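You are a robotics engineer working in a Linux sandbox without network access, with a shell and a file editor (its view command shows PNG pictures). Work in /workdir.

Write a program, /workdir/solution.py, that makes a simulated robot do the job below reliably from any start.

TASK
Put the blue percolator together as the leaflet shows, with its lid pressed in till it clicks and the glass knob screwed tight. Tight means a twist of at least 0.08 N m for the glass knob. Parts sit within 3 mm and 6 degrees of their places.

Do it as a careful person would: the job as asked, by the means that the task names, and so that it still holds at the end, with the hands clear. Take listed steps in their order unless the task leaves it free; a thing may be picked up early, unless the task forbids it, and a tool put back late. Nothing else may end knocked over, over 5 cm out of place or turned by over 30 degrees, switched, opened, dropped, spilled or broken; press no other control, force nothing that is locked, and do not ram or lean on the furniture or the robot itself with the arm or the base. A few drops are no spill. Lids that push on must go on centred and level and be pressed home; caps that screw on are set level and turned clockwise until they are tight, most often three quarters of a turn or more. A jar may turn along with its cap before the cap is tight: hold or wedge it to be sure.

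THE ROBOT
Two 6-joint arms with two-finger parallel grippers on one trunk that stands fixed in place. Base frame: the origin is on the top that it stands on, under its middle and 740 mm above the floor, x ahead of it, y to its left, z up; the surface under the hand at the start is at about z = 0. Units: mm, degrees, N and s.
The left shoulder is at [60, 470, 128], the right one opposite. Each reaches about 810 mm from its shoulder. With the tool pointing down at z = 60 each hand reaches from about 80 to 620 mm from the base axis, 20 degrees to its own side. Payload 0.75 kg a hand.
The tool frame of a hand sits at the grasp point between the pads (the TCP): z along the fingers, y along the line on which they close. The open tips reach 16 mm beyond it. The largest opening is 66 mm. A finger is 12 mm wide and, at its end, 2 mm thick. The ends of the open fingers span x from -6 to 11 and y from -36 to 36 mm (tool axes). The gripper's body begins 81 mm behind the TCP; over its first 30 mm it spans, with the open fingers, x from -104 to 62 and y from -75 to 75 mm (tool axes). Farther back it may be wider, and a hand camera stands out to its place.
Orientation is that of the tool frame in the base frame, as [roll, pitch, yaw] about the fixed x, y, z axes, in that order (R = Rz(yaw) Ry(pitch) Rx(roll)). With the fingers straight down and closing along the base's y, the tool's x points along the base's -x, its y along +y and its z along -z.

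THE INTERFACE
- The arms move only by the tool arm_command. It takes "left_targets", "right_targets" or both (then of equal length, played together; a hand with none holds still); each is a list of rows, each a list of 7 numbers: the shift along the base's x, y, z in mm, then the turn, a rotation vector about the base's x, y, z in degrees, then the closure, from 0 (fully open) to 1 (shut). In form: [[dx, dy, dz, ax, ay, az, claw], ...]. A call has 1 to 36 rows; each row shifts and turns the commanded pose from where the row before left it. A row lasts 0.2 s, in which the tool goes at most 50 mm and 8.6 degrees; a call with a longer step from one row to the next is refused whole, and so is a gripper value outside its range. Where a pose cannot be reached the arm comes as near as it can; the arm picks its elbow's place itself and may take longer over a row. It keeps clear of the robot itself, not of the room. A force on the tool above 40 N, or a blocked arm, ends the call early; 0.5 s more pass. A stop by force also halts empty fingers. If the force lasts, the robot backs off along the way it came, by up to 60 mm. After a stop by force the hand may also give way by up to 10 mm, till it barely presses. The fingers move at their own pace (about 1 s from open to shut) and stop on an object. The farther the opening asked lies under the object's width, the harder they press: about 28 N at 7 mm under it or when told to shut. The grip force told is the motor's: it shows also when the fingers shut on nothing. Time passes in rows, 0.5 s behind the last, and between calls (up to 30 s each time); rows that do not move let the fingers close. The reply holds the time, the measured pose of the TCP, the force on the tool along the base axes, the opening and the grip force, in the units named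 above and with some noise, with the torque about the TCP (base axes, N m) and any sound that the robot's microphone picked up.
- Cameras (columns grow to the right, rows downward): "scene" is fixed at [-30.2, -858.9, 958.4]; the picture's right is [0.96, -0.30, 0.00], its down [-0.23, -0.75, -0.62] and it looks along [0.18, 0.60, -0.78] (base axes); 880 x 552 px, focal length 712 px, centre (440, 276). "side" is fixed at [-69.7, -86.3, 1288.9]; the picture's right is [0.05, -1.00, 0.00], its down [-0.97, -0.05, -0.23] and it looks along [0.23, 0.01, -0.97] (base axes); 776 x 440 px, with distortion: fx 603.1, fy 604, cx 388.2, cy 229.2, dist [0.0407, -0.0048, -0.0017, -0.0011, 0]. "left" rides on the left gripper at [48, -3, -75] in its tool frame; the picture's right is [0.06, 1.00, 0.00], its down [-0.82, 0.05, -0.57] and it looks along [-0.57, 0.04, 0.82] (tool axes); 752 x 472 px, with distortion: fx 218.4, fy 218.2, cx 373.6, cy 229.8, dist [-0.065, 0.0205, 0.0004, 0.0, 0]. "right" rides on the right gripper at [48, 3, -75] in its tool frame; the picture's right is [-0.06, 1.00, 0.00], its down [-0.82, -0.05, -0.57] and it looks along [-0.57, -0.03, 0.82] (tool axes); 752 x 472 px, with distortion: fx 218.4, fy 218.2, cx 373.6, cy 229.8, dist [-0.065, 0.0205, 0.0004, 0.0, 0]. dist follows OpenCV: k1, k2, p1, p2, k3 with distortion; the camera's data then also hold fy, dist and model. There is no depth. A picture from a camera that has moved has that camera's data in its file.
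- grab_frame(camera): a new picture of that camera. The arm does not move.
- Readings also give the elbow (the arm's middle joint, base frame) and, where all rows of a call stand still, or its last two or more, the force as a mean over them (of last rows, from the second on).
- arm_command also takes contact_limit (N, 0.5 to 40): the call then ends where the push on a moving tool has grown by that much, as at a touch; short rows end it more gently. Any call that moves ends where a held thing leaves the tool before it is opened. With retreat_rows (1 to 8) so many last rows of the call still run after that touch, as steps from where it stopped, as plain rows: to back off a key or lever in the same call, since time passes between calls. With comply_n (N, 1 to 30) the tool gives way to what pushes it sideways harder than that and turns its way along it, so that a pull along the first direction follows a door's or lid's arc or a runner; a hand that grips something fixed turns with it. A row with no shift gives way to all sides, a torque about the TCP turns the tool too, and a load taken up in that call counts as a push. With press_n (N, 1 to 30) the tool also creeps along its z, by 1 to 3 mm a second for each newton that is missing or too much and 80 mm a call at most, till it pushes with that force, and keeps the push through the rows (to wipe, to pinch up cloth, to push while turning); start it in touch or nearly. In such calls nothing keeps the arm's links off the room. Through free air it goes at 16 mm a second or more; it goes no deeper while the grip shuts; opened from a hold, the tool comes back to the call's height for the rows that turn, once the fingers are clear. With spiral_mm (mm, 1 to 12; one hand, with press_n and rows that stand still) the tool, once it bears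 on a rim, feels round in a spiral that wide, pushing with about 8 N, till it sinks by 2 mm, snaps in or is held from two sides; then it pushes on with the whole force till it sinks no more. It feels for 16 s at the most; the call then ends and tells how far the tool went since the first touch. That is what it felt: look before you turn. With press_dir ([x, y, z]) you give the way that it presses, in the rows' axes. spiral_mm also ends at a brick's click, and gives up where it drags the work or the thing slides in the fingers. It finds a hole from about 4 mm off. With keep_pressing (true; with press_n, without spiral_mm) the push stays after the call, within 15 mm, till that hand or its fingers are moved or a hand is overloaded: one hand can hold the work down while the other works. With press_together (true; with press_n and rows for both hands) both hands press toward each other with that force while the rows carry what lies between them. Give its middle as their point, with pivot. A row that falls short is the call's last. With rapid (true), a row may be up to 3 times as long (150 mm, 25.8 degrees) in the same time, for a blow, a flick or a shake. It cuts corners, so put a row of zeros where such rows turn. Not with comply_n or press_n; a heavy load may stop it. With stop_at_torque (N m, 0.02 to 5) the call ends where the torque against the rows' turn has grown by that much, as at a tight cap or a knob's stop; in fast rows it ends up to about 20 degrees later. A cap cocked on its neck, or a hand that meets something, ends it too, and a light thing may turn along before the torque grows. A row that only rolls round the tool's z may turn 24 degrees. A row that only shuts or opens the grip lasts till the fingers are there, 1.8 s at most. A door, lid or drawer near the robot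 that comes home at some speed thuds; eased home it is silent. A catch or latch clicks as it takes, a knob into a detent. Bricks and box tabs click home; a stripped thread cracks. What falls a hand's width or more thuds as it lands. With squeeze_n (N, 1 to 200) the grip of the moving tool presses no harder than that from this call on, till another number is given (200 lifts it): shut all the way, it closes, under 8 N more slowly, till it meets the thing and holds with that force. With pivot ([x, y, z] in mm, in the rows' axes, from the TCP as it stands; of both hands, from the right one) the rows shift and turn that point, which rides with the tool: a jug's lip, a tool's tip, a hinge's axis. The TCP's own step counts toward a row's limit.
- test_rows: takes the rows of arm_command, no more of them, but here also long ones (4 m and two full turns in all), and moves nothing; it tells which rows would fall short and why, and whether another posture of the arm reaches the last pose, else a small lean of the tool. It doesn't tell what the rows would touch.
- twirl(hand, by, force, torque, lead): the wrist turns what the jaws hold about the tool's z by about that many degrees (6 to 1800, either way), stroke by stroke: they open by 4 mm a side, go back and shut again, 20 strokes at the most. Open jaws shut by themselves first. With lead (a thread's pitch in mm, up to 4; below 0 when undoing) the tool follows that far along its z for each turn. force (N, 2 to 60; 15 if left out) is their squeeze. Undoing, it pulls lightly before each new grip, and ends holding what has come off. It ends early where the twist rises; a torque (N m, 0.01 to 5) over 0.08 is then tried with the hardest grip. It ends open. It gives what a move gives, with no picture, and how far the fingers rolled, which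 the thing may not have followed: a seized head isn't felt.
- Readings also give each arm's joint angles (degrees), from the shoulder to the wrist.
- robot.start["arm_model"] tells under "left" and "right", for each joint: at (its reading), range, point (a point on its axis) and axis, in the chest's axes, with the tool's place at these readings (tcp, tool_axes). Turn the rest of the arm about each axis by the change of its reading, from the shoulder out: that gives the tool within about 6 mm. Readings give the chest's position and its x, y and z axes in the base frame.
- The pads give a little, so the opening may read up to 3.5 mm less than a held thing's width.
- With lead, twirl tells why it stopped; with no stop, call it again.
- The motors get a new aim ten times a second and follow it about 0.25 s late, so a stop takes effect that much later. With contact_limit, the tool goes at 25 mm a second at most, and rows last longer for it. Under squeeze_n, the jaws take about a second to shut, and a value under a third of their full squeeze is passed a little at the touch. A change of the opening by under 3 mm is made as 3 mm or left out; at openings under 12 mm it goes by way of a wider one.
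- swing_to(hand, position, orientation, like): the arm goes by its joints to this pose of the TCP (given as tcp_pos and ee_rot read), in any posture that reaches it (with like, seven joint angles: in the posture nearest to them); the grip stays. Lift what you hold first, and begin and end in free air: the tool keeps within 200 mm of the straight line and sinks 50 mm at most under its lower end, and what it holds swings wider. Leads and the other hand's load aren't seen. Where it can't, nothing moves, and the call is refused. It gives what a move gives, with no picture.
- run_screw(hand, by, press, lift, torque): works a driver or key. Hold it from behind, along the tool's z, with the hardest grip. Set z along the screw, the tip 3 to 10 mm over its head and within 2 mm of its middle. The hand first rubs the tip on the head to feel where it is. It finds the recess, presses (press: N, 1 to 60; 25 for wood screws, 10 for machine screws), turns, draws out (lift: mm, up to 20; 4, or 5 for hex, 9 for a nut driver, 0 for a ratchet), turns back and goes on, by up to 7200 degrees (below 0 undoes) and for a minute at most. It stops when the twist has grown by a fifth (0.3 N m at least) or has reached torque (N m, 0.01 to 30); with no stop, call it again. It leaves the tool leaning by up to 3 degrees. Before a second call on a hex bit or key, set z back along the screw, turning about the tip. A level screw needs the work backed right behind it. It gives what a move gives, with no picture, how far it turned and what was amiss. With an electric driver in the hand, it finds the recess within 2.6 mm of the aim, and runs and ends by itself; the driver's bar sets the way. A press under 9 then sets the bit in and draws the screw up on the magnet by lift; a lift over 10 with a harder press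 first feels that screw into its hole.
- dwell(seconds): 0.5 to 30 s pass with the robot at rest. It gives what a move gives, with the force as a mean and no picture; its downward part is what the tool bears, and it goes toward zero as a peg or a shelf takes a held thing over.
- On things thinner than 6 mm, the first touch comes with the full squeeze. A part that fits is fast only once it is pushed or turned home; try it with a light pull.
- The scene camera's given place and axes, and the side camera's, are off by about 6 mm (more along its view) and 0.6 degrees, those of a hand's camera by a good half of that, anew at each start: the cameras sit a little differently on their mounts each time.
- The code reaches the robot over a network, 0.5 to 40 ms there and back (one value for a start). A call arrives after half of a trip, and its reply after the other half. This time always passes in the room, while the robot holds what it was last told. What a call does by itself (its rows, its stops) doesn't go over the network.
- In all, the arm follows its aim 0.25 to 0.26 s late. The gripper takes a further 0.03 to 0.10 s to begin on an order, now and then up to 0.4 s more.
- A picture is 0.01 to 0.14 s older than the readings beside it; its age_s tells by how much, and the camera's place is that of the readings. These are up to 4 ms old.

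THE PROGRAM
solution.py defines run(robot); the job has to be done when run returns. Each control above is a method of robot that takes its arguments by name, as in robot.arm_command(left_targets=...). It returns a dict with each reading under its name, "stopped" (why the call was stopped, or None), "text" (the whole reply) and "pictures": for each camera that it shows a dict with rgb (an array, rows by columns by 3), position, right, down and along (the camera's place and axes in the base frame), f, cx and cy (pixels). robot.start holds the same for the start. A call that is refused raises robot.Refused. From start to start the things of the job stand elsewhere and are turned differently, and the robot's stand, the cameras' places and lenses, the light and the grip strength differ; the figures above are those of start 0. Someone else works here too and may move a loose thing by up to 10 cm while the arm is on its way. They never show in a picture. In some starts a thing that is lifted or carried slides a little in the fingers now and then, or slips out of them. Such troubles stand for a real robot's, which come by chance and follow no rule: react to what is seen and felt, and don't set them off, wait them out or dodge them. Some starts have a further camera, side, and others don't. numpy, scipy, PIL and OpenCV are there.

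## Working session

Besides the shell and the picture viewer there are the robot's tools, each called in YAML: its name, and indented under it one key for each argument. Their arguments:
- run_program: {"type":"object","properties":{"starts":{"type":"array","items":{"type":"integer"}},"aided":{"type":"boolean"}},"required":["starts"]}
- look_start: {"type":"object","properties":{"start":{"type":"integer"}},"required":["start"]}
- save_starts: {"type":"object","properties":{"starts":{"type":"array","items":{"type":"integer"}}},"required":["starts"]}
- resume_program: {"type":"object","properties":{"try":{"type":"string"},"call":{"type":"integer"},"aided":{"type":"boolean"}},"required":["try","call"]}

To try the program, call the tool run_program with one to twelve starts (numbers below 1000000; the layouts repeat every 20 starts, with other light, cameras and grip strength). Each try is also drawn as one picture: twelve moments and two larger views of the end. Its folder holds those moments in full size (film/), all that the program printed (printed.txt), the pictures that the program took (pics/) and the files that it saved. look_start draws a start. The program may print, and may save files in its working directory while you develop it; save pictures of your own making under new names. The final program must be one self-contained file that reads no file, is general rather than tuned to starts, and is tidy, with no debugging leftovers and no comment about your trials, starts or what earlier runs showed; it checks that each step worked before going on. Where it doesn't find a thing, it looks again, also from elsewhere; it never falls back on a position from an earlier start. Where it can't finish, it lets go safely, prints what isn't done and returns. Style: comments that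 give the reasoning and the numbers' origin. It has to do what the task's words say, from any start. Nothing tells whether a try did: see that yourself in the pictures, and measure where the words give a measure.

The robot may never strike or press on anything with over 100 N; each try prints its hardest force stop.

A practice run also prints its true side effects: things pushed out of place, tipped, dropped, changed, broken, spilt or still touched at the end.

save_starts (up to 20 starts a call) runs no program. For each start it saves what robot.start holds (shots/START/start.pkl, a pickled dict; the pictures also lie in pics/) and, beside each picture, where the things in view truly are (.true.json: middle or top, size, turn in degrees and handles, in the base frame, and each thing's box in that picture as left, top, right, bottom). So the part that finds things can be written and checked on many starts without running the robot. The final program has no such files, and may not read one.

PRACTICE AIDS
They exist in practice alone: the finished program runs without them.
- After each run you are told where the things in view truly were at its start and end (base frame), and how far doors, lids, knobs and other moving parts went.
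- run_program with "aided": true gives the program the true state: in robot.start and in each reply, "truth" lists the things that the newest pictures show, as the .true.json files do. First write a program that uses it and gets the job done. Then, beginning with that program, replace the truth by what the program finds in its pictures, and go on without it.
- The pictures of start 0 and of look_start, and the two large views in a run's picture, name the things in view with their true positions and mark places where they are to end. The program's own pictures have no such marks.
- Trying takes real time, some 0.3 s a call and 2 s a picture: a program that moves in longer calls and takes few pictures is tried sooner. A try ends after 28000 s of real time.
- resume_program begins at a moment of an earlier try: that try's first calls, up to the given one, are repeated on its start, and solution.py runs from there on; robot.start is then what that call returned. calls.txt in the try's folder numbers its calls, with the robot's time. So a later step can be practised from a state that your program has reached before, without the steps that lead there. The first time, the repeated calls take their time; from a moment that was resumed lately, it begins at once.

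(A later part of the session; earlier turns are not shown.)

```bash
cd /workdir && cat build.sh && wc -l src/*.py && cat src/a_base.py
```

```text
#!/bin/sh
# build.sh            -> final program;  build.sh FILE -> with dev hooks and an experiment
cd /workdir
if [ -z "$1" ]; then cat src/*.py > solution.py; else cat src/*.py dev/hooks.py "$@" > solution.py; fi
python3 -m py_compile solution.py && wc -l solution.py
  291 src/a_base.py
  327 src/b_vision.py
  145 src/c_arm.py
  359 src/d_plan.py
  279 src/e_find.py
  543 src/f_job.py
 1944 total
"""Puts the blue percolator together: stem, basket, spreader plate, lid, glass knob.

The bores of basket and plate clear the stem by about half a millimetre, while the arms'
readings are off by millimetres and degrees. So every picture of a hand camera is matched
with the outlines of the round parts, and one Kalman filter learns from the matches both
where the parts are and how each arm's readings err. All moves are aimed with what it learnt.

Units: mm, degrees, N. A pose is a 4 x 4 matrix, in the base frame unless said otherwise.
"""
import copy
import itertools
from collections import namedtuple

import cv2
import numpy as np


class Setback(Exception):
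    """A step went wrong in a way that may be put right."""


class Failed(Exception):
    """The job can't be finished."""


# ---------------------------------------------------------------- geometry

UP = np.array([0.0, 0.0, 1.0])
norm = np.linalg.norm


def turn(v):
    """The matrix of a rotation vector."""
    return cv2.Rodrigues(np.radians(np.array(v, float)))[0]


def turn_of(R):
    """The rotation vector of a matrix (cv2.Rodrigues rounds small turns to zero)."""
    v = np.array([R[2, 1] - R[1, 2], R[0, 2] - R[2, 0], R[1, 0] - R[0, 1]]) / 2
    sin, cos = norm(v), (np.trace(R) - 1) / 2
    if cos < -0.99:
        return np.degrees(cv2.Rodrigues(np.ascontiguousarray(R))[0].ravel())
    return np.degrees(v * (np.arctan2(sin, cos) / sin if sin > 1e-12 else 1.0))


def pose(place=(0, 0, 0), R=None):
    T = np.eye(4)
    T[:3, 3] = place
    if R is not None:
        T[:3, :3] = R
    return T


def nudged(T, d):
    """T shifted by d[:3] and turned about its own origin by d[3:], both in the outer axes."""
    return pose(T[:3, 3] + d[:3], turn(d[3:]) @ T[:3, :3])


def gap_between(A, B):
    """The d for which nudged(A, d) is B."""
    return np.r_[B[:3, 3] - A[:3, 3], turn_of(B[:3, :3] @ A[:3, :3].T)]


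def shifted(T, x=0.0, y=0.0, z=0.0):
    return pose(T[:3, 3] + [x, y, z], T[:3, :3])


def inverse(T):
    return pose(-T[:3, 3] @ T[:3, :3], T[:3, :3].T)


def carried(T, points):
    return np.asarray(points, float) @ T[:3, :3].T + T[:3, 3]


def way(heading):
    return np.array([np.cos(np.radians(heading)), np.sin(np.radians(heading)), 0.0])


def heading_of(v):
    return float(np.degrees(np.arctan2(v[1], v[0])))


def lean_of(T):
    """How far the z axis of T is from pointing up."""
    return float(np.degrees(np.arccos(np.clip(T[2, 2], -1, 1))))


def swing(a, b, angle=None):
    """The turn that takes the direction a to b, or by this angle toward it."""
    across = np.cross(a, b)
    angle = np.degrees(np.arctan2(norm(across), a @ b)) if angle is None else angle
    return turn(across / max(norm(across), 1e-9) * angle)


def downward(heading, tilt=0.0):
    """The tool pointing down, its camera looking along heading; tilt swings the fingers ahead."""
    return turn([0, 0, heading]) @ turn([0, -tilt, 0]) @ np.diag([-1.0, 1.0, -1.0])


def nearest_rotation(M):
    u, _, v = np.linalg.svd(M)
    return u @ v


# ---------------------------------------------------------------- the parts

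class Shape:
    """A part that is round about its z axis, with its foot at z = 0.

    profile: its section as (r, z) corners; rings: the corners that show as sharp edges;
    flanks: stretches of the section whose silhouette shows; under: the rings that show from below.
    Of glass, only the silhouette shows.
    """

    def __init__(self, profile, rings, flanks=(), under=None, glass=False):
        self.profile = np.array(profile, float)
        self.rings, self.flanks, self.under, self.glass = rings, flanks, under or rings, glass
        self.radius, self.height = self.profile.max(0)
        self.size = max(2 * self.radius, self.height)

    def middle(self, T):
        return carried(T, UP * self.height / 2)

    def span(self, T):
        """The heights of its lowest and its highest point."""
        r, z = self.profile.T
        axis, rim = T[2, 3] + z * T[2, 2], r * norm(T[:2, 2])
        return (axis - rim).min(), (axis + rim).max()

    def outline(self, eye):
        """Points and tangents of the edges that are seen from eye (all in the part's frame)."""
        points, tangents = [], []
        for r, z in self.rings if eye[2] > 0 else self.under:
            a = np.linspace(0, 2 * np.pi, int(20 + 1.4 * r), endpoint=False)
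            points.append(np.c_[r * np.cos(a), r * np.sin(a), np.full(len(a), z)])
            tangents.append(np.c_[-np.sin(a), np.cos(a), np.zeros(len(a))])
        for (r0, z0), (r1, z1) in self.flanks:
            slope = (r1 - r0) / (z1 - z0)
            grazing = (r0 + slope * (eye[2] - z0)) / max(np.hypot(eye[0], eye[1]), 1e-6)
            z = np.linspace(z0, z1, int(4 + (z1 - z0) / 5))[1:-1]
            r = r0 + slope * (z - z0)
            for sign in (1, -1) if abs(grazing) < 0.97 else ():
                a = np.arctan2(eye[1], eye[0]) + sign * np.arccos(grazing)
                points.append(np.c_[r * np.cos(a), r * np.sin(a), z])
                tangents.append(np.tile([slope * np.cos(a), slope * np.sin(a), 1], (len(z), 1)))
        points, tangents = np.vstack(points), np.vstack(tangents)
        seen = ~self.hides(points, eye)
        if self.glass:
            seen &= ~self.hides(points, 2 * points - eye)
        return points[seen], tangents[seen]

    def hides(self, points, eye, swell=-0.05):
        """Which points lie behind this part's surface, taken swell mm wider, as seen from eye."""
        length = norm(eye - points, axis=1)
        x, y, z = points.T
        dx, dy, dz = (eye - points).T / length
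        hit = np.zeros(len(points), bool)
        with np.errstate(divide="ignore", invalid="ignore"):
            for (r0, z0), (r1, z1) in zip(self.profile, self.profile[1:]):
                if z0 == z1:
                    t = (z0 - z) / dz
                    r = np.hypot(x + t * dx, y + t * dy)
                    hit |= (t > 0.8) & (t < length) & (r > min(r0, r1)) & (r < max(r0, r1) + swell)
                    continue
                slope = (r1 - r0) / (z1 - z0)
                r, dr = r0 + swell + slope * (z - z0), slope * dz
                a, b, c = dx * dx + dy * dy - dr * dr, x * dx + y * dy - r * dr, x * x + y * y - r * r
                root = np.sqrt(b * b - a * c)
                for t in ((-b - root) / a, (-b + root) / a):
                    hit |= (t > 0.8) & (t < length) & ((z + t * dz - z0) * (z + t * dz - z1) < 0)
        return hit


# Overall sizes are the parts' own; the other figures were measured in close pictures.
SHAPES = {
    "pot": Shape([(0, 0), (55, 0), (55, 4), (47.5, 135), (43.8, 135), (51, 4), (0, 4)],
                 [(55, 4), (47.6, 135), (43.8, 135)], [((55, 4), (47.5, 128))]),
    "stem": Shape([(0, 0), (25.2, 0), (25.2, 3.6), (4.2, 16), (4.2, 69), (9, 69), (9, 72.2), (4.2, 72.2),
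                   (4.2, 131), (2.2, 135), (0, 135)],
                  [(25.2, 3.6), (9, 72.2), (4.2, 131), (2.2, 135)],
                  [((4.2, 18), (4.2, 68)), ((4.2, 76), (4.2, 131))], [(25.2, 0), (9, 69), (4.2, 131)]),
    "basket": Shape([(4.8, 0), (30, 0), (30, 44.6), (29, 45), (27.4, 45), (27.4, 2), (7.5, 2), (7.5, 40),
                     (4.8, 40), (4.8, 0)],
                    [(30, 0), (30, 44.6), (27.4, 45), (7.5, 40), (4.8, 40)], [((30, 0), (30, 44))],
                    [(4.8, 0), (30, 0), (30, 44.6)]),
    "plate": Shape([(4.7, 5), (23, 5), (23, 0), (27, 0), (27, 5.5), (30.9, 5.5), (30.9, 7.4), (9.9, 7.8),
                    (9.9, 18.2), (4.7, 18.2), (4.7, 5)],
                   [(30.9, 7.4), (9.9, 7.8), (9.9, 18.2), (4.7, 18.2)],
                   under=[(4.7, 5), (23, 0), (27, 0), (30.9, 5.5)]),
    "lid": Shape([(11.75, 18), (39.5, 6), (39.5, 0), (43.3, 0), (43.3, 6), (48.4, 6), (48.4, 7.8), (16.9, 20),
                  (16.9, 28), (11.75, 28), (11.75, 18)],
                 [(48.4, 7.8), (16.9, 28), (11.75, 28)], under=[(11.75, 18), (39.5, 0), (43.3, 0), (48.4, 6)]),
    "knob": Shape([(0, 0), (11, 0), (11, 7.5), (17, 7.5), (16, 20), (11, 27.5), (3, 30), (0, 30)],
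                  [(11, 0), (17, 7.5), (16, 20), (11, 27.5), (3, 30)],
                  [((11, 0), (11, 7.5)), ((17, 7.5), (16, 20)), ((16, 20), (11, 27.5))], glass=True),
}


class Fingers:
    """The two fingers in the tool frame, measured in the hand cameras' pictures."""

    # Straight edges of one finger's silhouette: from, to, number of points. y counts from the pad.
    EDGES = [((5.0, 0.0, 16.55), (0.6, -0.05, 16.5), 5),
             ((-2.05, 0.28, 13.0), (-23.6, 6.25, -46.1), 24),
             ((9.56, 3.54, 13.1), (14.9, 14.9, -13.6), 16)]
    # Corners of two hulls that cover a finger in the picture: its blade and its root.
    HULLS = [[(10.3, 0, 16.5), (-0.8, 0, 16.5), (9, 2.5, 16.5), (-27, 7, -53), (19, 24, -34),
              (20, 5, -40), (-20, 24, -60)],
             [(24, 5, -38), (22, 30, -37), (22, 90, -37), (30, 90, -70), (-27, 7, -53), (-5, 7, -90),
              (-5, 90, -90)]]

    def __init__(self, gap):
        self.sides = [lambda p, s=s: (np.array(p, float) + [0, gap / 2, 0]) * [1, s, 1] for s in (1, -1)]

    def outline(self, eye):
        lines = [(side(a), side(b), n) for side in self.sides for a, b, n in self.EDGES]
        return (np.vstack([np.linspace(a, b, n) for a, b, n in lines]),
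                np.vstack([np.tile(b - a, (n, 1)) for a, b, n in lines]))

    def hulls(self):
        return [side(hull) for side in self.sides for hull in self.HULLS]


# ---------------------------------------------------------------- the arms' kinematics

# From robot.start["arm_model"]: the shoulders, the elbow's offset and the links' lengths.
SHOULDER = {"left": np.array([60.0, 470.0, 128.0]), "right": np.array([60.0, -470.0, 128.0])}
ELBOW_OFFSET, UPPER_ARM, FOREARM, HAND = 59.55, 300.0, 300.0, 199.8
FULL_STRETCH = 604.0
# The joints' ranges; the wrist's are narrowed, so that it never flips over.
LOWEST, HIGHEST = np.array([-170, -100, 2, -85, 10, -166]), np.array([170, 70, 176, 85, 126, 166])

# What the readings miss, as standard deviations: the joints' zeros (the wrist's err most), the
# shoulder's place and tilt, three link lengths, three sags, the camera's place and turn on its mount.
ARM_ERRORS = np.array([1.0, 1.0, 1.2, 2.5, 1.8, 2.5, 2.0, 2.0, 2.0, 0.6, 0.6, 1.0, 1.0, 0.8,
                       0.5, 0.4, 0.3, 3.5, 3.0, 4.0, 0.3, 0.3, 0.3])
MOUNT = slice(17, 23)


def joints_for(side, tool):
    """The six joint angles, elbow up, that put the tool there."""
    wrist = stretch_of(side, tool)
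    upper, span = np.hypot(ELBOW_OFFSET, UPPER_ARM), norm(wrist)
    crook = np.arctan2(ELBOW_OFFSET, UPPER_ARM)
    bend = np.arccos(np.clip((span**2 - upper**2 - FOREARM**2) / (2 * upper * FOREARM), -1, 1))
    rise = np.arccos(np.clip((span**2 + upper**2 - FOREARM**2) / (2 * span * upper), -1, 1))
    q = np.degrees([np.arctan2(wrist[1], wrist[0]),
                    np.arctan2(np.hypot(*wrist[:2]), wrist[2]) - rise - crook, bend + crook])
    M = (turn([0, 0, q[0]]) @ turn([0, q[1] + q[2], 0])).T @ tool[:3, :3]
    return np.r_[q, np.degrees([np.arctan2(M[1, 2], M[0, 2]), np.arccos(np.clip(M[2, 2], -1, 1)),
                                np.arctan2(M[2, 1], -M[2, 0])])]


def tool_at(side, q, e=np.zeros(len(ARM_ERRORS))):
    """The tool's pose at joint angles q, for an arm with the errors e."""
    upper, fore, hand = np.sin(np.radians([q[1] + 11, q[1] + q[2], q[1] + q[2] + q[4]]))
    q = q + e[:6] + [0, e[14] * (upper + fore), e[15] * fore, 0, e[16] * hand, 0]
    R = turn([e[9], e[10], 0]) @ turn([0, 0, q[0]]) @ turn([0, q[1], 0])
    place = SHOULDER[side] + e[6:9] + R @ [ELBOW_OFFSET, 0, UPPER_ARM + e[11]]
    R = R @ turn([0, q[2], 0])
    place = place + R[:, 2] * (FOREARM + e[12])
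    R = R @ turn([0, 0, q[3]]) @ turn([0, q[4], 0]) @ turn([0, 0, q[5]])
    return pose(place + R[:, 2] * (HAND + e[13]), R)


def stretch_of(side, tool):
    """From the shoulder to the wrist."""
    return tool[:3, 3] - HAND * tool[:3, 2] - SHOULDER[side]


def in_reach(side, tool):
    """Whether the arm gets there, with enough to spare for its errors."""
    q = joints_for(side, tool)
    return norm(stretch_of(side, tool)) < FULL_STRETCH - 14 and all((LOWEST + 5 < q) & (q < HIGHEST - 5))


def reachable(side, tool, spare):
    """The pose itself, or else one near it that is so many degrees and millimetres inside the limits."""
    out = stretch_of(side, tool)
    tool = shifted(tool, *out * min(0.0, (FULL_STRETCH - spare) / norm(out) - 1))
    q = joints_for(side, tool)
    inside = np.clip(q, LOWEST + spare, HIGHEST - spare)
    return tool if (inside == q).all() else tool_at(side, inside)


def read_pose(reply, side):
    roll, pitch, yaw = reply[side + "_ee_rot"]
    return pose(reply[side + "_tcp_pos"], turn([0, 0, yaw]) @ turn([0, pitch, 0]) @ turn([roll, 0, 0]))
```

```bash
cd /workdir && cat src/b_vision.py
```

```text
# ---------------------------------------------------------------- pictures

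def camera_pose(picture):
    axes = np.array([picture["right"], picture["down"], picture["along"]], float).T
    return pose(picture["position"], nearest_rotation(axes))


def edge_field(image, floor):
    """Edge strength (0 to 1) and direction at each pixel, as the cosine and sine of twice its angle.

    Doubling the angle makes light-to-dark and dark-to-light alike, which polished metal needs,
    and lets clutter average to nothing. Slopes under floor count little.
    """
    gx = cv2.Sobel(image, cv2.CV_32F, 1, 0, scale=1 / 8)
    gy = cv2.Sobel(image, cv2.CV_32F, 0, 1, scale=1 / 8)
    xx, yy, xy = (cv2.transform(g, np.ones((1, 3))) for g in (gx * gx, gy * gy, gx * gy))
    scale = floor**2 + cv2.dilate(xx + yy, np.ones((3, 3)))
    return cv2.merge([(xx - yy) / scale, 2 * xy / scale])


def sample(image, pixels, how=cv2.INTER_LINEAR):
    return cv2.remap(image, np.asarray(pixels, np.float32), None, how)


class Shot:
    """A picture of a hand camera, with the arm's joint angles and the fingers' gap."""

    def __init__(self, picture, side, mount, gap):
        self.side, self.mount, self.gap = side, mount, gap
        self.rgb = np.asarray(picture["rgb"])[..., :3]
        self.focus = np.array([picture["f"], picture.get("fy", picture["f"])], float)
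        self.middle = np.array([picture["cx"], picture["cy"]], float)
        self.lens = np.array(picture.get("dist", np.zeros(5)), float)
        self.joints = joints_for(side, camera_pose(picture) @ inverse(mount))
        # The root evens out the grain between the pot's dark inside and the bright table.
        self.image = cv2.GaussianBlur(np.sqrt(self.rgb.astype(np.float32) + 4), (0, 0), 0.6)
        slopes = norm(self.image[:170:3, 2::3] - self.image[:170:3, :-2:3], axis=2) / 2
        self.floor = max(0.1, 2.5 * float(np.median(slopes)))
        self.edges = edge_field(self.image, self.floor)
        self.free = np.ones(self.rgb.shape[:2], np.uint8)

    def pixels(self, points):
        """Where points of the camera's frame show; those behind it land outside the picture."""
        x, y = (points[..., i] / np.maximum(points[..., 2], 1e-3) for i in (0, 1))
        k1, k2, p1, p2, k3 = self.lens
        r = np.minimum(x * x + y * y, 6.0)
        gain = 1 + r * (k1 + r * (k2 + r * k3))
        bent = [x * gain + 2 * p1 * x * y + p2 * (r + 2 * x * x),
                y * gain + 2 * p2 * x * y + p1 * (r + 2 * y * y)]
        return np.clip(np.stack(bent, -1) * self.focus + self.middle, -3000, 3000)

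    def cover(self, corners, margin=3):
        """Marks the picture of a convex body (corners in the camera's frame) as of no use."""
        a, b = np.triu_indices(len(corners), 1)
        points = np.linspace(corners[a], corners[b], 12).reshape(-1, 3)
        points = points[points[:, 2] > 0.3 * norm(points[:, :2], axis=1)]
        if len(points) > 2:
            hull = cv2.convexHull(np.round(self.pixels(points)).astype(np.int32))
            cv2.fillConvexPoly(self.free, hull, 0)
            cv2.polylines(self.free, [hull], True, 0, 2 * margin)

    def is_free(self, pixels):
        return sample(self.free, pixels.reshape(-1, 1, 2), cv2.INTER_NEAREST).ravel() > 0


def project(shot, shape, T, in_view):
    """The outline of a part at T (camera frame): its pixels, their normals, and how they move with a nudge."""
    points, tangents = shape.outline(inverse(T)[:3, 3])
    points, tangents = carried(T, points), tangents @ T[:3, :3].T
    pixels = shot.pixels(points)
    keep = in_view(points, pixels)
    points, tangents, pixels = points[keep], tangents[keep], pixels[keep]
    slope = np.stack([shot.pixels(points + d) - pixels for d in 0.01 * np.eye(3)], -1) / 0.01
    along = np.einsum("nij,nj->ni", slope, tangents)
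    normals = along[:, ::-1] * [-1, 1] / np.maximum(norm(along, axis=1), 1e-9)[:, None]
    swing = np.stack([np.cross(axis, points - T[:3, 3]) for axis in np.radians(np.eye(3))], -1)
    return pixels, normals, np.concatenate([slope, slope @ swing], -1)


def agreement(field, pixels, normals, slope, nudges):
    """For each nudge and each point of an outline, how well the edge field runs along it."""
    values = sample(field, pixels + (nudges @ slope.reshape(-1, 6).T).reshape(len(nudges), -1, 2))
    return values[..., 0] * (normals[:, 0] ** 2 - normals[:, 1] ** 2) + values[..., 1] * 2 * normals.prod(1)


class Match:
    """An outline fitted to a picture.

    The part is expected at `seen_at` (camera frame) nudged by `mean`, with covariance `spread`.
    The result is the nudge `shift`, its covariance `cov`, the `share` of the outline that
    lies on an edge of the picture, the `count` of outline points that were in view, and
    the `reach` in pixels over which it had to be sought.
    """

    def __init__(self, shot, shape, seen_at, mean, spread, in_view, start=None):
        self.shot, self.shape, self.seen_at, self.in_view = shot, shape, seen_at, in_view
        self.mean, self.spread, self.firmness = mean, spread, np.linalg.inv(spread)
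        self.shift, self.cov, self.share, self.count, self.worth = mean, spread, 0.0, 0, -np.inf
        self.surprise, self.reach = 0.0, 0.0
        for shift in self.search() if start is None else [start]:
            self.refine(shift)

    @property
    def pose(self):
        return nudged(self.seen_at, self.shift)

    @property
    def whole(self):
        """How much of the outline was in view."""
        return self.count / max(len(self.shape.outline(inverse(self.pose)[:3, 3])[0]), 1)

    def project(self, shift):
        return project(self.shot, self.shape, nudged(self.seen_at, shift), self.in_view)

    def search(self):
        """Starts for refine: random nudges, in narrowing rounds on ever sharper edge fields."""
        pixels, _, slope = self.project(self.mean)
        if len(pixels) < 12:
            return []
        root = np.linalg.cholesky(self.spread)
        reach = self.reach = np.sqrt(((slope @ root) ** 2).sum((1, 2)).mean())
        dice = np.random.default_rng(0)
        starts, width = [self.mean], 1.4
        while reach * width > 0.8:
            blur = max(0.6, reach * width / 9)
            field = cv2.GaussianBlur(self.shot.edges, (0, 0), blur)
            found = []
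            for start in starts:
                pixels, normals, moves = self.project(start)
                if len(pixels) < 12:
                    continue
                steps = dice.normal(size=(2400 // len(starts), 6)) @ root.T * width
                steps[0] = 0
                off = start + steps - self.mean
                cost = ((off @ self.firmness) * off).sum(1)
                scores = agreement(field, pixels, normals, moves, steps).mean(1) * (1 - np.minimum(cost / 150, 0.5))
                found += [(scores[k], start + steps[k]) for k in np.argsort(-scores)[:30]]
            # Rival starts are kept apart, since a rim's inner edge also fits its outer one.
            starts = []
            for _, shift in sorted(found, key=lambda f: -f[0]):
                if len(starts) < 4 and all(np.sqrt(((slope @ (shift - s)) ** 2).sum(1).mean()) > 2.5 * blur
                                           for s in starts):
                    starts.append(shift)
            width /= 2.5
            if not starts:
                break
        return starts

    def offsets(self, pixels, normals, window):
        """Along each normal, the offset of the likeliest edge in the window, and its weight."""
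        steps = np.arange(-window - 1.5, window + 1.6, 0.5)
        lines = pixels[:, None] + steps[:, None] * normals[:, None]
        tangents = 0.8 * normals[:, None, ::-1] * [-1, 1]
        values = sum(sample(self.shot.image, lines + k * tangents, cv2.INTER_CUBIC) for k in (-1, 0, 1)) / 3
        rise = norm(values[:, 2:] - values[:, :-2], axis=2)
        left, mid, right = rise[:, :-2], rise[:, 1:-1], rise[:, 2:]
        place = steps[2:-2] + 0.25 * (left - right) / np.minimum(left - 2 * mid + right, -1e-6)
        strength = mid**2 / (mid**2 + (2 * self.shot.floor) ** 2) * ((mid > left) & (mid >= right))
        best = (strength * np.exp(-np.minimum((place / window) ** 2, 20) * 1.5)).argmax(1)
        rows = np.arange(len(pixels))
        return np.clip(place[rows, best], -9, 9), strength[rows, best]

    def refine(self, shift):
        """Robust least squares on the edges' offsets; keeps the result if it is the best so far."""
        for window in (3.0, 2.0, 2.0, 1.5, 1.5, 1.5):
            pixels, normals, slope = self.project(shift)
            if len(pixels) < 12:
                return
            offsets, strength = self.offsets(pixels, normals, window)
            rows = np.einsum("ni,nij->nj", normals, slope)
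            # Neighbours on an edge err alike, so all count as 25 free points good to 0.3 px.
            weight = strength / (1 + (3.5 * offsets / window) ** 2) * min(1, 25 / len(pixels)) / 0.3**2
            cov = np.linalg.inv(self.firmness + (rows.T * weight) @ rows)
            shift = shift + cov @ (rows.T @ (weight * offsets) - self.firmness @ (shift - self.mean))
        aligned = agreement(self.shot.edges, pixels, normals, slope, np.zeros((1, 6)))[0]
        share = float(np.mean(np.exp(-(offsets / 0.9) ** 2) * np.clip(aligned / 0.6, 0, 1) * (strength > 0)))
        surprise = float((shift - self.mean) @ self.firmness @ (shift - self.mean))
        if share - surprise / 250 > self.worth:
            self.shift, self.cov, self.share, self.count = shift, cov, share, len(pixels)
            self.surprise, self.worth = surprise, share - surprise / 250


def edge_bias(shape, T):
    """The covariance of the nudge by which blur and glare shift a whole outline alike, by half a pixel.

    That misleads most about the distance of a small, far part, which only its size tells; as that
    error is alike from look to look, it counts double.
    """
    middle = shape.middle(T)
    far = norm(middle)
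    ray, size = middle / far, max(shape.radius, shape.height / 2)
    slip = 0.5 * far / 218  # in mm at the part; 218 px is the focal length
    cov = np.diag([slip] * 3 + [np.degrees(slip / size)] * 3) ** 2
    cov[:3, :3] += np.outer(ray, ray) * (2 * slip * far / size) ** 2
    lever = np.eye(6)
    lever[:3, 3:] = np.radians(np.cross(np.eye(3), T[:3, 3] - middle).T)
    return lever @ cov @ lever.T


# ---------------------------------------------------------------- what the robot believes

class World:
    """One Kalman filter over both arms' errors and the poses of the parts.

    A part's six numbers nudge its `anchor`: a pose in the base frame, or in the tool frame
    of its `holder`.
    """

    def __init__(self):
        sizes = {"left": len(ARM_ERRORS), "right": len(ARM_ERRORS), **dict.fromkeys(SHAPES, 6)}
        ends = np.cumsum(list(sizes.values()))
        self.slots = {name: np.arange(end - sizes[name], end) for name, end in zip(sizes, ends)}
        self.x = np.zeros(ends[-1])
        self.P = np.diag(np.r_[ARM_ERRORS, ARM_ERRORS, np.ones(6 * len(SHAPES))] ** 2)
        self.anchor, self.holder, self.on = {}, {}, {}
        self.leaflet, self.handles = None, range(0, 360, 20)

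    def put(self, name, T, sd, holder=None, on=None):
        """Starts a part's estimate anew at T; if it is on another part, it shares that one's errors."""
        slot = self.slots[name]
        self.x[slot], self.P[slot], self.P[:, slot] = 0, 0, 0
        if on:
            self.P[slot] = self.P[self.slots[on]]
            self.P[:, slot] = self.P[:, self.slots[on]]
        self.P[slot, slot] += np.square(sd)
        self.anchor[name], self.holder[name], self.on[name] = T, holder, on

    def doubt(self, names, sd):
        """Widens the estimate of parts that may have moved together."""
        for a, b in itertools.product(names, repeat=2):
            self.P[self.slots[a], self.slots[b]] += np.square(sd)

    def together(self, name):
        """The parts that move along with this one: the pot and what sits in it are one lot."""
        lot = [n for n in self.anchor if n == "pot" or self.on[n]]
        return lot if name in lot else [name]

    def forget(self, name):
        self.anchor.pop(name, None)
        self.holder.pop(name, None)

    def where(self, name, x=None):
        """A part's pose, in the tool frame if it is held."""
        return nudged(self.anchor[name], (self.x if x is None else x)[self.slots[name]])

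    def true_tool(self, side, read):
        return tool_at(side, joints_for(side, read), self.x[self.slots[side]])

    def reading_for(self, side, tool):
        """What the arm reads when its tool truly is at this pose."""
        read = tool
        for _ in range(4):
            read = nudged(read, gap_between(self.true_tool(side, read), tool))
        return read

    def seen_from(self, shot, name=None, x=None):
        """A part's pose in the camera's frame; "tool" gives the tool's, no name the base's."""
        x = self.x if x is None else x
        errors = x[self.slots[shot.side]]
        T = inverse(nudged(shot.mount, errors[MOUNT]))
        if name == "tool":
            return T
        if self.holder.get(name) != shot.side:
            T = T @ inverse(tool_at(shot.side, shot.joints, errors))
        return T if name is None else T @ self.where(name, x)

    def mask_fingers(self, shot):
        shot.free[:] = 1
        shot.free[:4] = shot.free[:, :4] = shot.free[:, -4:] = 0
        shot.free[405:] = 0  # the gripper's body fills the rows below
        for hull in Fingers(shot.gap).hulls():
            shot.cover(carried(self.seen_from(shot, "tool"), hull))

    def unhidden(self, shot, name):
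        """A test of points (camera frame) for being hidden by the fingers or by another part."""
        others = [(SHAPES[n], inverse(self.seen_from(shot, n))) for n in self.anchor
                  if n != name and self.holder[n] in (None, shot.side)]

        def in_view(points, pixels):
            keep = shot.is_free(pixels) if len(points) else np.zeros(0, bool)
            for shape, T in others:
                near = carried(T, points)
                # Only a part whose bounding ball some ray meets is worth the full test.
                ray = (near - T[:3, 3]) / norm(points, axis=1)[:, None]
                miss = norm(np.cross(ray, UP * shape.height / 2 - T[:3, 3]), axis=1)
                if (miss < np.hypot(shape.radius, shape.height / 2) + 2).any():
                    keep &= ~(shape.hides(near, T[:3, 3], 1.0) | shape.hides(near, T[:3, 3], -1.0))
            return keep
        return in_view

    def match(self, shot, name, last=None):
        """Fits a part ("tool": the fingers) to a shot, from the pose `last` if one is known.

        Nothing is learnt until `accept`.
        """
        if name == "tool":
            shape, in_view = Fingers(shot.gap), lambda points, pixels: np.ones(len(points), bool)
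        else:
            shape, in_view = SHAPES[name], self.unhidden(shot, name)
        used = np.r_[self.slots[shot.side], self.slots.get(name, [])].astype(int)
        # The readings' own noise and what the error model leaves over, as a nudge of the camera.
        noise = np.diag([0.03] * 3 + [0.01] * 3 if name == "tool" or self.holder[name]
                        else [0.18] * 3 + [0.05] * 3) ** 2
        x, reach = self.x, 0.0
        for _ in range(3):
            T = self.seen_from(shot, name, x)
            A = np.zeros((6, len(x)))
            for i in used:
                A[:, i] = gap_between(T, self.seen_from(shot, name, x + 0.01 * (np.arange(len(x)) == i))) / 0.01
            lever = np.eye(6)
            lever[:3, 3:] = np.radians(np.cross(np.eye(3), T[:3, 3]).T)
            spread = A @ self.P @ A.T + lever @ noise @ lever.T + (0 if name == "tool" else edge_bias(shape, T))
            found = Match(shot, shape, T, A @ (self.x - x), spread, in_view,
                          None if last is None else gap_between(T, last))
            gain = self.P @ A.T @ found.firmness
            x = self.x + gain @ (found.shift - found.mean)
            last, reach = found.pose, max(reach, found.reach)
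            # The error model is linear only over small corrections: after a large one, once more.
            if found.count == 0 or (norm(found.shift[:3]) < 3 and norm(found.shift[3:]) < 1):
                break
        found.x, found.P, found.reach = x, self.P - gain @ (spread - found.cov) @ gain.T, reach
        return found

    def accept(self, found):
        self.x, self.P = found.x, (found.P + found.P.T) / 2
```

```bash
cd /workdir && cat src/c_arm.py
```

```text
# ---------------------------------------------------------------- moving an arm

OPEN = 66.0
STIFFNESS = 1.7  # N for each millimetre that the aim lies below what the tool bears on


class Arm:
    """Moves one tool to true poses, making up for the arm's errors and for its joints' friction.

    The rows move the `aim`; when the tool comes from above, it trails the aim by `lead`.
    `drag` is the upward force that friction alone shows while the tool sinks.
    """

    def __init__(self, robot, side, world):
        self.robot, self.side, self.world = robot, side, world
        self.mounts = [inverse(read_pose(robot.start, side)) @ camera_pose(robot.start["pictures"][side])]
        self.clicked = False
        self.take(robot.start)
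        self.aim, self.lead, self.drag = self.read, np.zeros(6), 0.0
        self.claw, self.opening, self.width = max(0.0, 1 - self.gap / OPEN), OPEN, 0.0

    def take(self, reply):
        self.read, self.gap = read_pose(reply, self.side), reply[self.side + "_finger_gap"]
        self.force, self.torque = reply[self.side + "_ft_force"][2], reply[self.side + "_wrist_torque"][2]
        self.clicked |= any(word in str(reply.get("heard")) for word in ("snap", "click"))

    @property
    def tool(self):
        """The tool's true pose, as far as it is known."""
        return self.world.true_tool(self.side, self.read)

    def send(self, aims):
        """Takes the aim through these poses, in rows just inside their limits."""
        rows, aims = [], [reachable(self.side, aim, 2.5) for aim in aims]
        for last, this in zip([self.aim] + aims, aims):
            step = gap_between(last, this)
            count = int(max(norm(step[:3]) / 45, norm(step[3:]) / 8.4)) + 1
            rows += [[*map(float, step / count), float(self.claw)]] * count
        for first in range(0, len(rows), 36):
            reply = self.robot.arm_command(**{self.side + "_targets": rows[first:first + 36]})
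            self.take(reply)
            if reply["stopped"] or "out of reach" in reply["text"]:
                self.aim = self.read  # the robot then counts on from where it got to
                raise Setback("the %s arm stopped: %s" % (self.side, reply["stopped"] or "out of reach"))
        self.aim = aims[-1]

    def grip(self, gap):
        self.claw = 1 - min(gap, OPEN) / OPEN
        self.send([self.aim] * 3)

    def close(self):
        """Shuts the fingers on a part with the full squeeze, and notes their gap before and after."""
        self.opening = self.gap
        self.grip(0)
        self.width = self.gap

    @property
    def emptied(self):
        return self.gap < max(self.width - 5, self.width / 2)

    def follow(self, tools):
        """A long move through these true poses, the last of which lies below the one before."""
        self.send([nudged(self.world.reading_for(self.side, T), self.lead) for T in tools])
        self.lead += 0.5 * (gap_between(self.read, self.aim) - self.lead)

    def move(self, tools):
        """A short move, counted from where the aim is: friction may leave it short, but never too long."""
        self.send([nudged(self.aim, gap_between(self.read, self.world.reading_for(self.side, T))) for T in tools])

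    def rise(self, height):
        """Straight up; a second push makes up for what turning the friction round took."""
        goal = shifted(self.tool, z=height)
        for _ in range(3):
            left = goal[2, 3] - self.tool[2, 3]
            if left > 4:
                self.move([shifted(goal, z=-z) for z in np.linspace(left, 0, int(left / 15) + 2)[1:]])

    def miss(self, goal, point):
        """From where this point of the tool is to where it should be."""
        return carried(goal, point) - carried(self.tool, point)

    def push_aim(self, shift, twist, point):
        """Shifts the aim, and turns it about this point of the tool."""
        lever = self.aim[:3, :3] @ point
        self.send([nudged(self.aim, np.r_[shift + lever - turn(twist) @ lever, twist])])

    def sideways(self, miss, within):
        """The correction of a level miss. Outward and across, different joints stick, so each is
        left alone once it is near enough, and else gets at least 0.5 mm, to get through the backlash."""
        out = way(joints_for(self.side, self.read)[0])
        parts = [(axis, miss @ axis) for axis in (out, np.cross(UP, out))]
        return sum((axis * np.sign(m) * np.clip(0.8 * abs(m), 0.5, 6) for axis, m in parts if abs(m) > within),
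                   np.zeros(3))

    def approach(self, goal, point, within):
        """Sinks through free air to the goal, which shows the drag, and there corrects until this
        point of the tool is near its place and the tool's lean is right."""
        self.drag, tries = 3.0, 0
        # The joints stick and then jump by up to a millimetre, so trying for long gains nothing.
        while tries < 10:
            miss, twist = self.miss(goal, point), gap_between(self.tool, goal)[3:]
            shift = self.sideways(miss, within) + UP * max(0.8 * miss[2], -4) * (not -1.5 < miss[2] < 2.5)
            twist *= 0.8 * (abs(twist) > [0.9, 0.9, 3])
            if not shift.any() and not twist.any():
                return
            self.push_aim(shift, twist, point)
            self.drag = max(self.drag, self.force)
            tries += 0.3 if norm(miss) > 4 else 1
        if norm(self.miss(goal, point)[:2]) > within + 2 or abs(self.miss(goal, point)[2]) > 5:
            raise Setback("the %s hand doesn't get to its place" % self.side)

    def lower(self, goal, point, step, within, force=4.5, until=lambda: False):
        """Sinks toward the goal in steps, staying over it. False if something bore this force first."""
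        waited, travel = 0, 40 - self.miss(goal, point)[2]
        while (left := -self.miss(goal, point)[2]) > 0.7 and not until():
            miss = self.miss(goal, point)
            waited = waited + 1 if norm(miss[:2]) > 2 * within + 0.2 and waited < 4 else 0
            sink = 0.0 if waited else min(step, max(0.8 * left, 1.0))
            self.push_aim(self.sideways(miss, within) - UP * sink, np.zeros(3), point)
            travel -= sink
            # Readings over 40 N would stop the arm.
            if self.force > min(self.drag + force, 36) or travel < 0:
                return False
            if left + self.miss(goal, point)[2] > 0.8 * step:  # it sank freely: the drag follows the posture
                self.drag += np.clip(self.force - self.drag, -0.2, 0.5)
        return True

    def jiggle(self):
        """Circles by a little more than the joints' backlash, so that a part caught on an edge slips off it."""
        self.send([shifted(self.aim, *2.5 * way(a)) for a in range(0, 361, 60)] + [self.aim])

    def ease(self):
        """Takes back the push, so that the hand doesn't drop when the fingers open."""
        self.send([shifted(self.aim, z=max(0.0, self.force - self.drag) / STIFFNESS)])

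    def shoot(self):
        """A picture of the hand's camera, taken at rest."""
        self.send([self.aim])
        picture = self.robot.grab_frame(camera=self.side)["pictures"][self.side]
        # Where the readings put the camera on the tool is noisy by 0.1 mm; the mean is not.
        self.mounts.append(inverse(self.read) @ camera_pose(picture))
        mean = np.mean(self.mounts, axis=0)
        return Shot(picture, self.side, pose(mean[:3, 3], nearest_rotation(mean[:3, :3])), self.gap)
```

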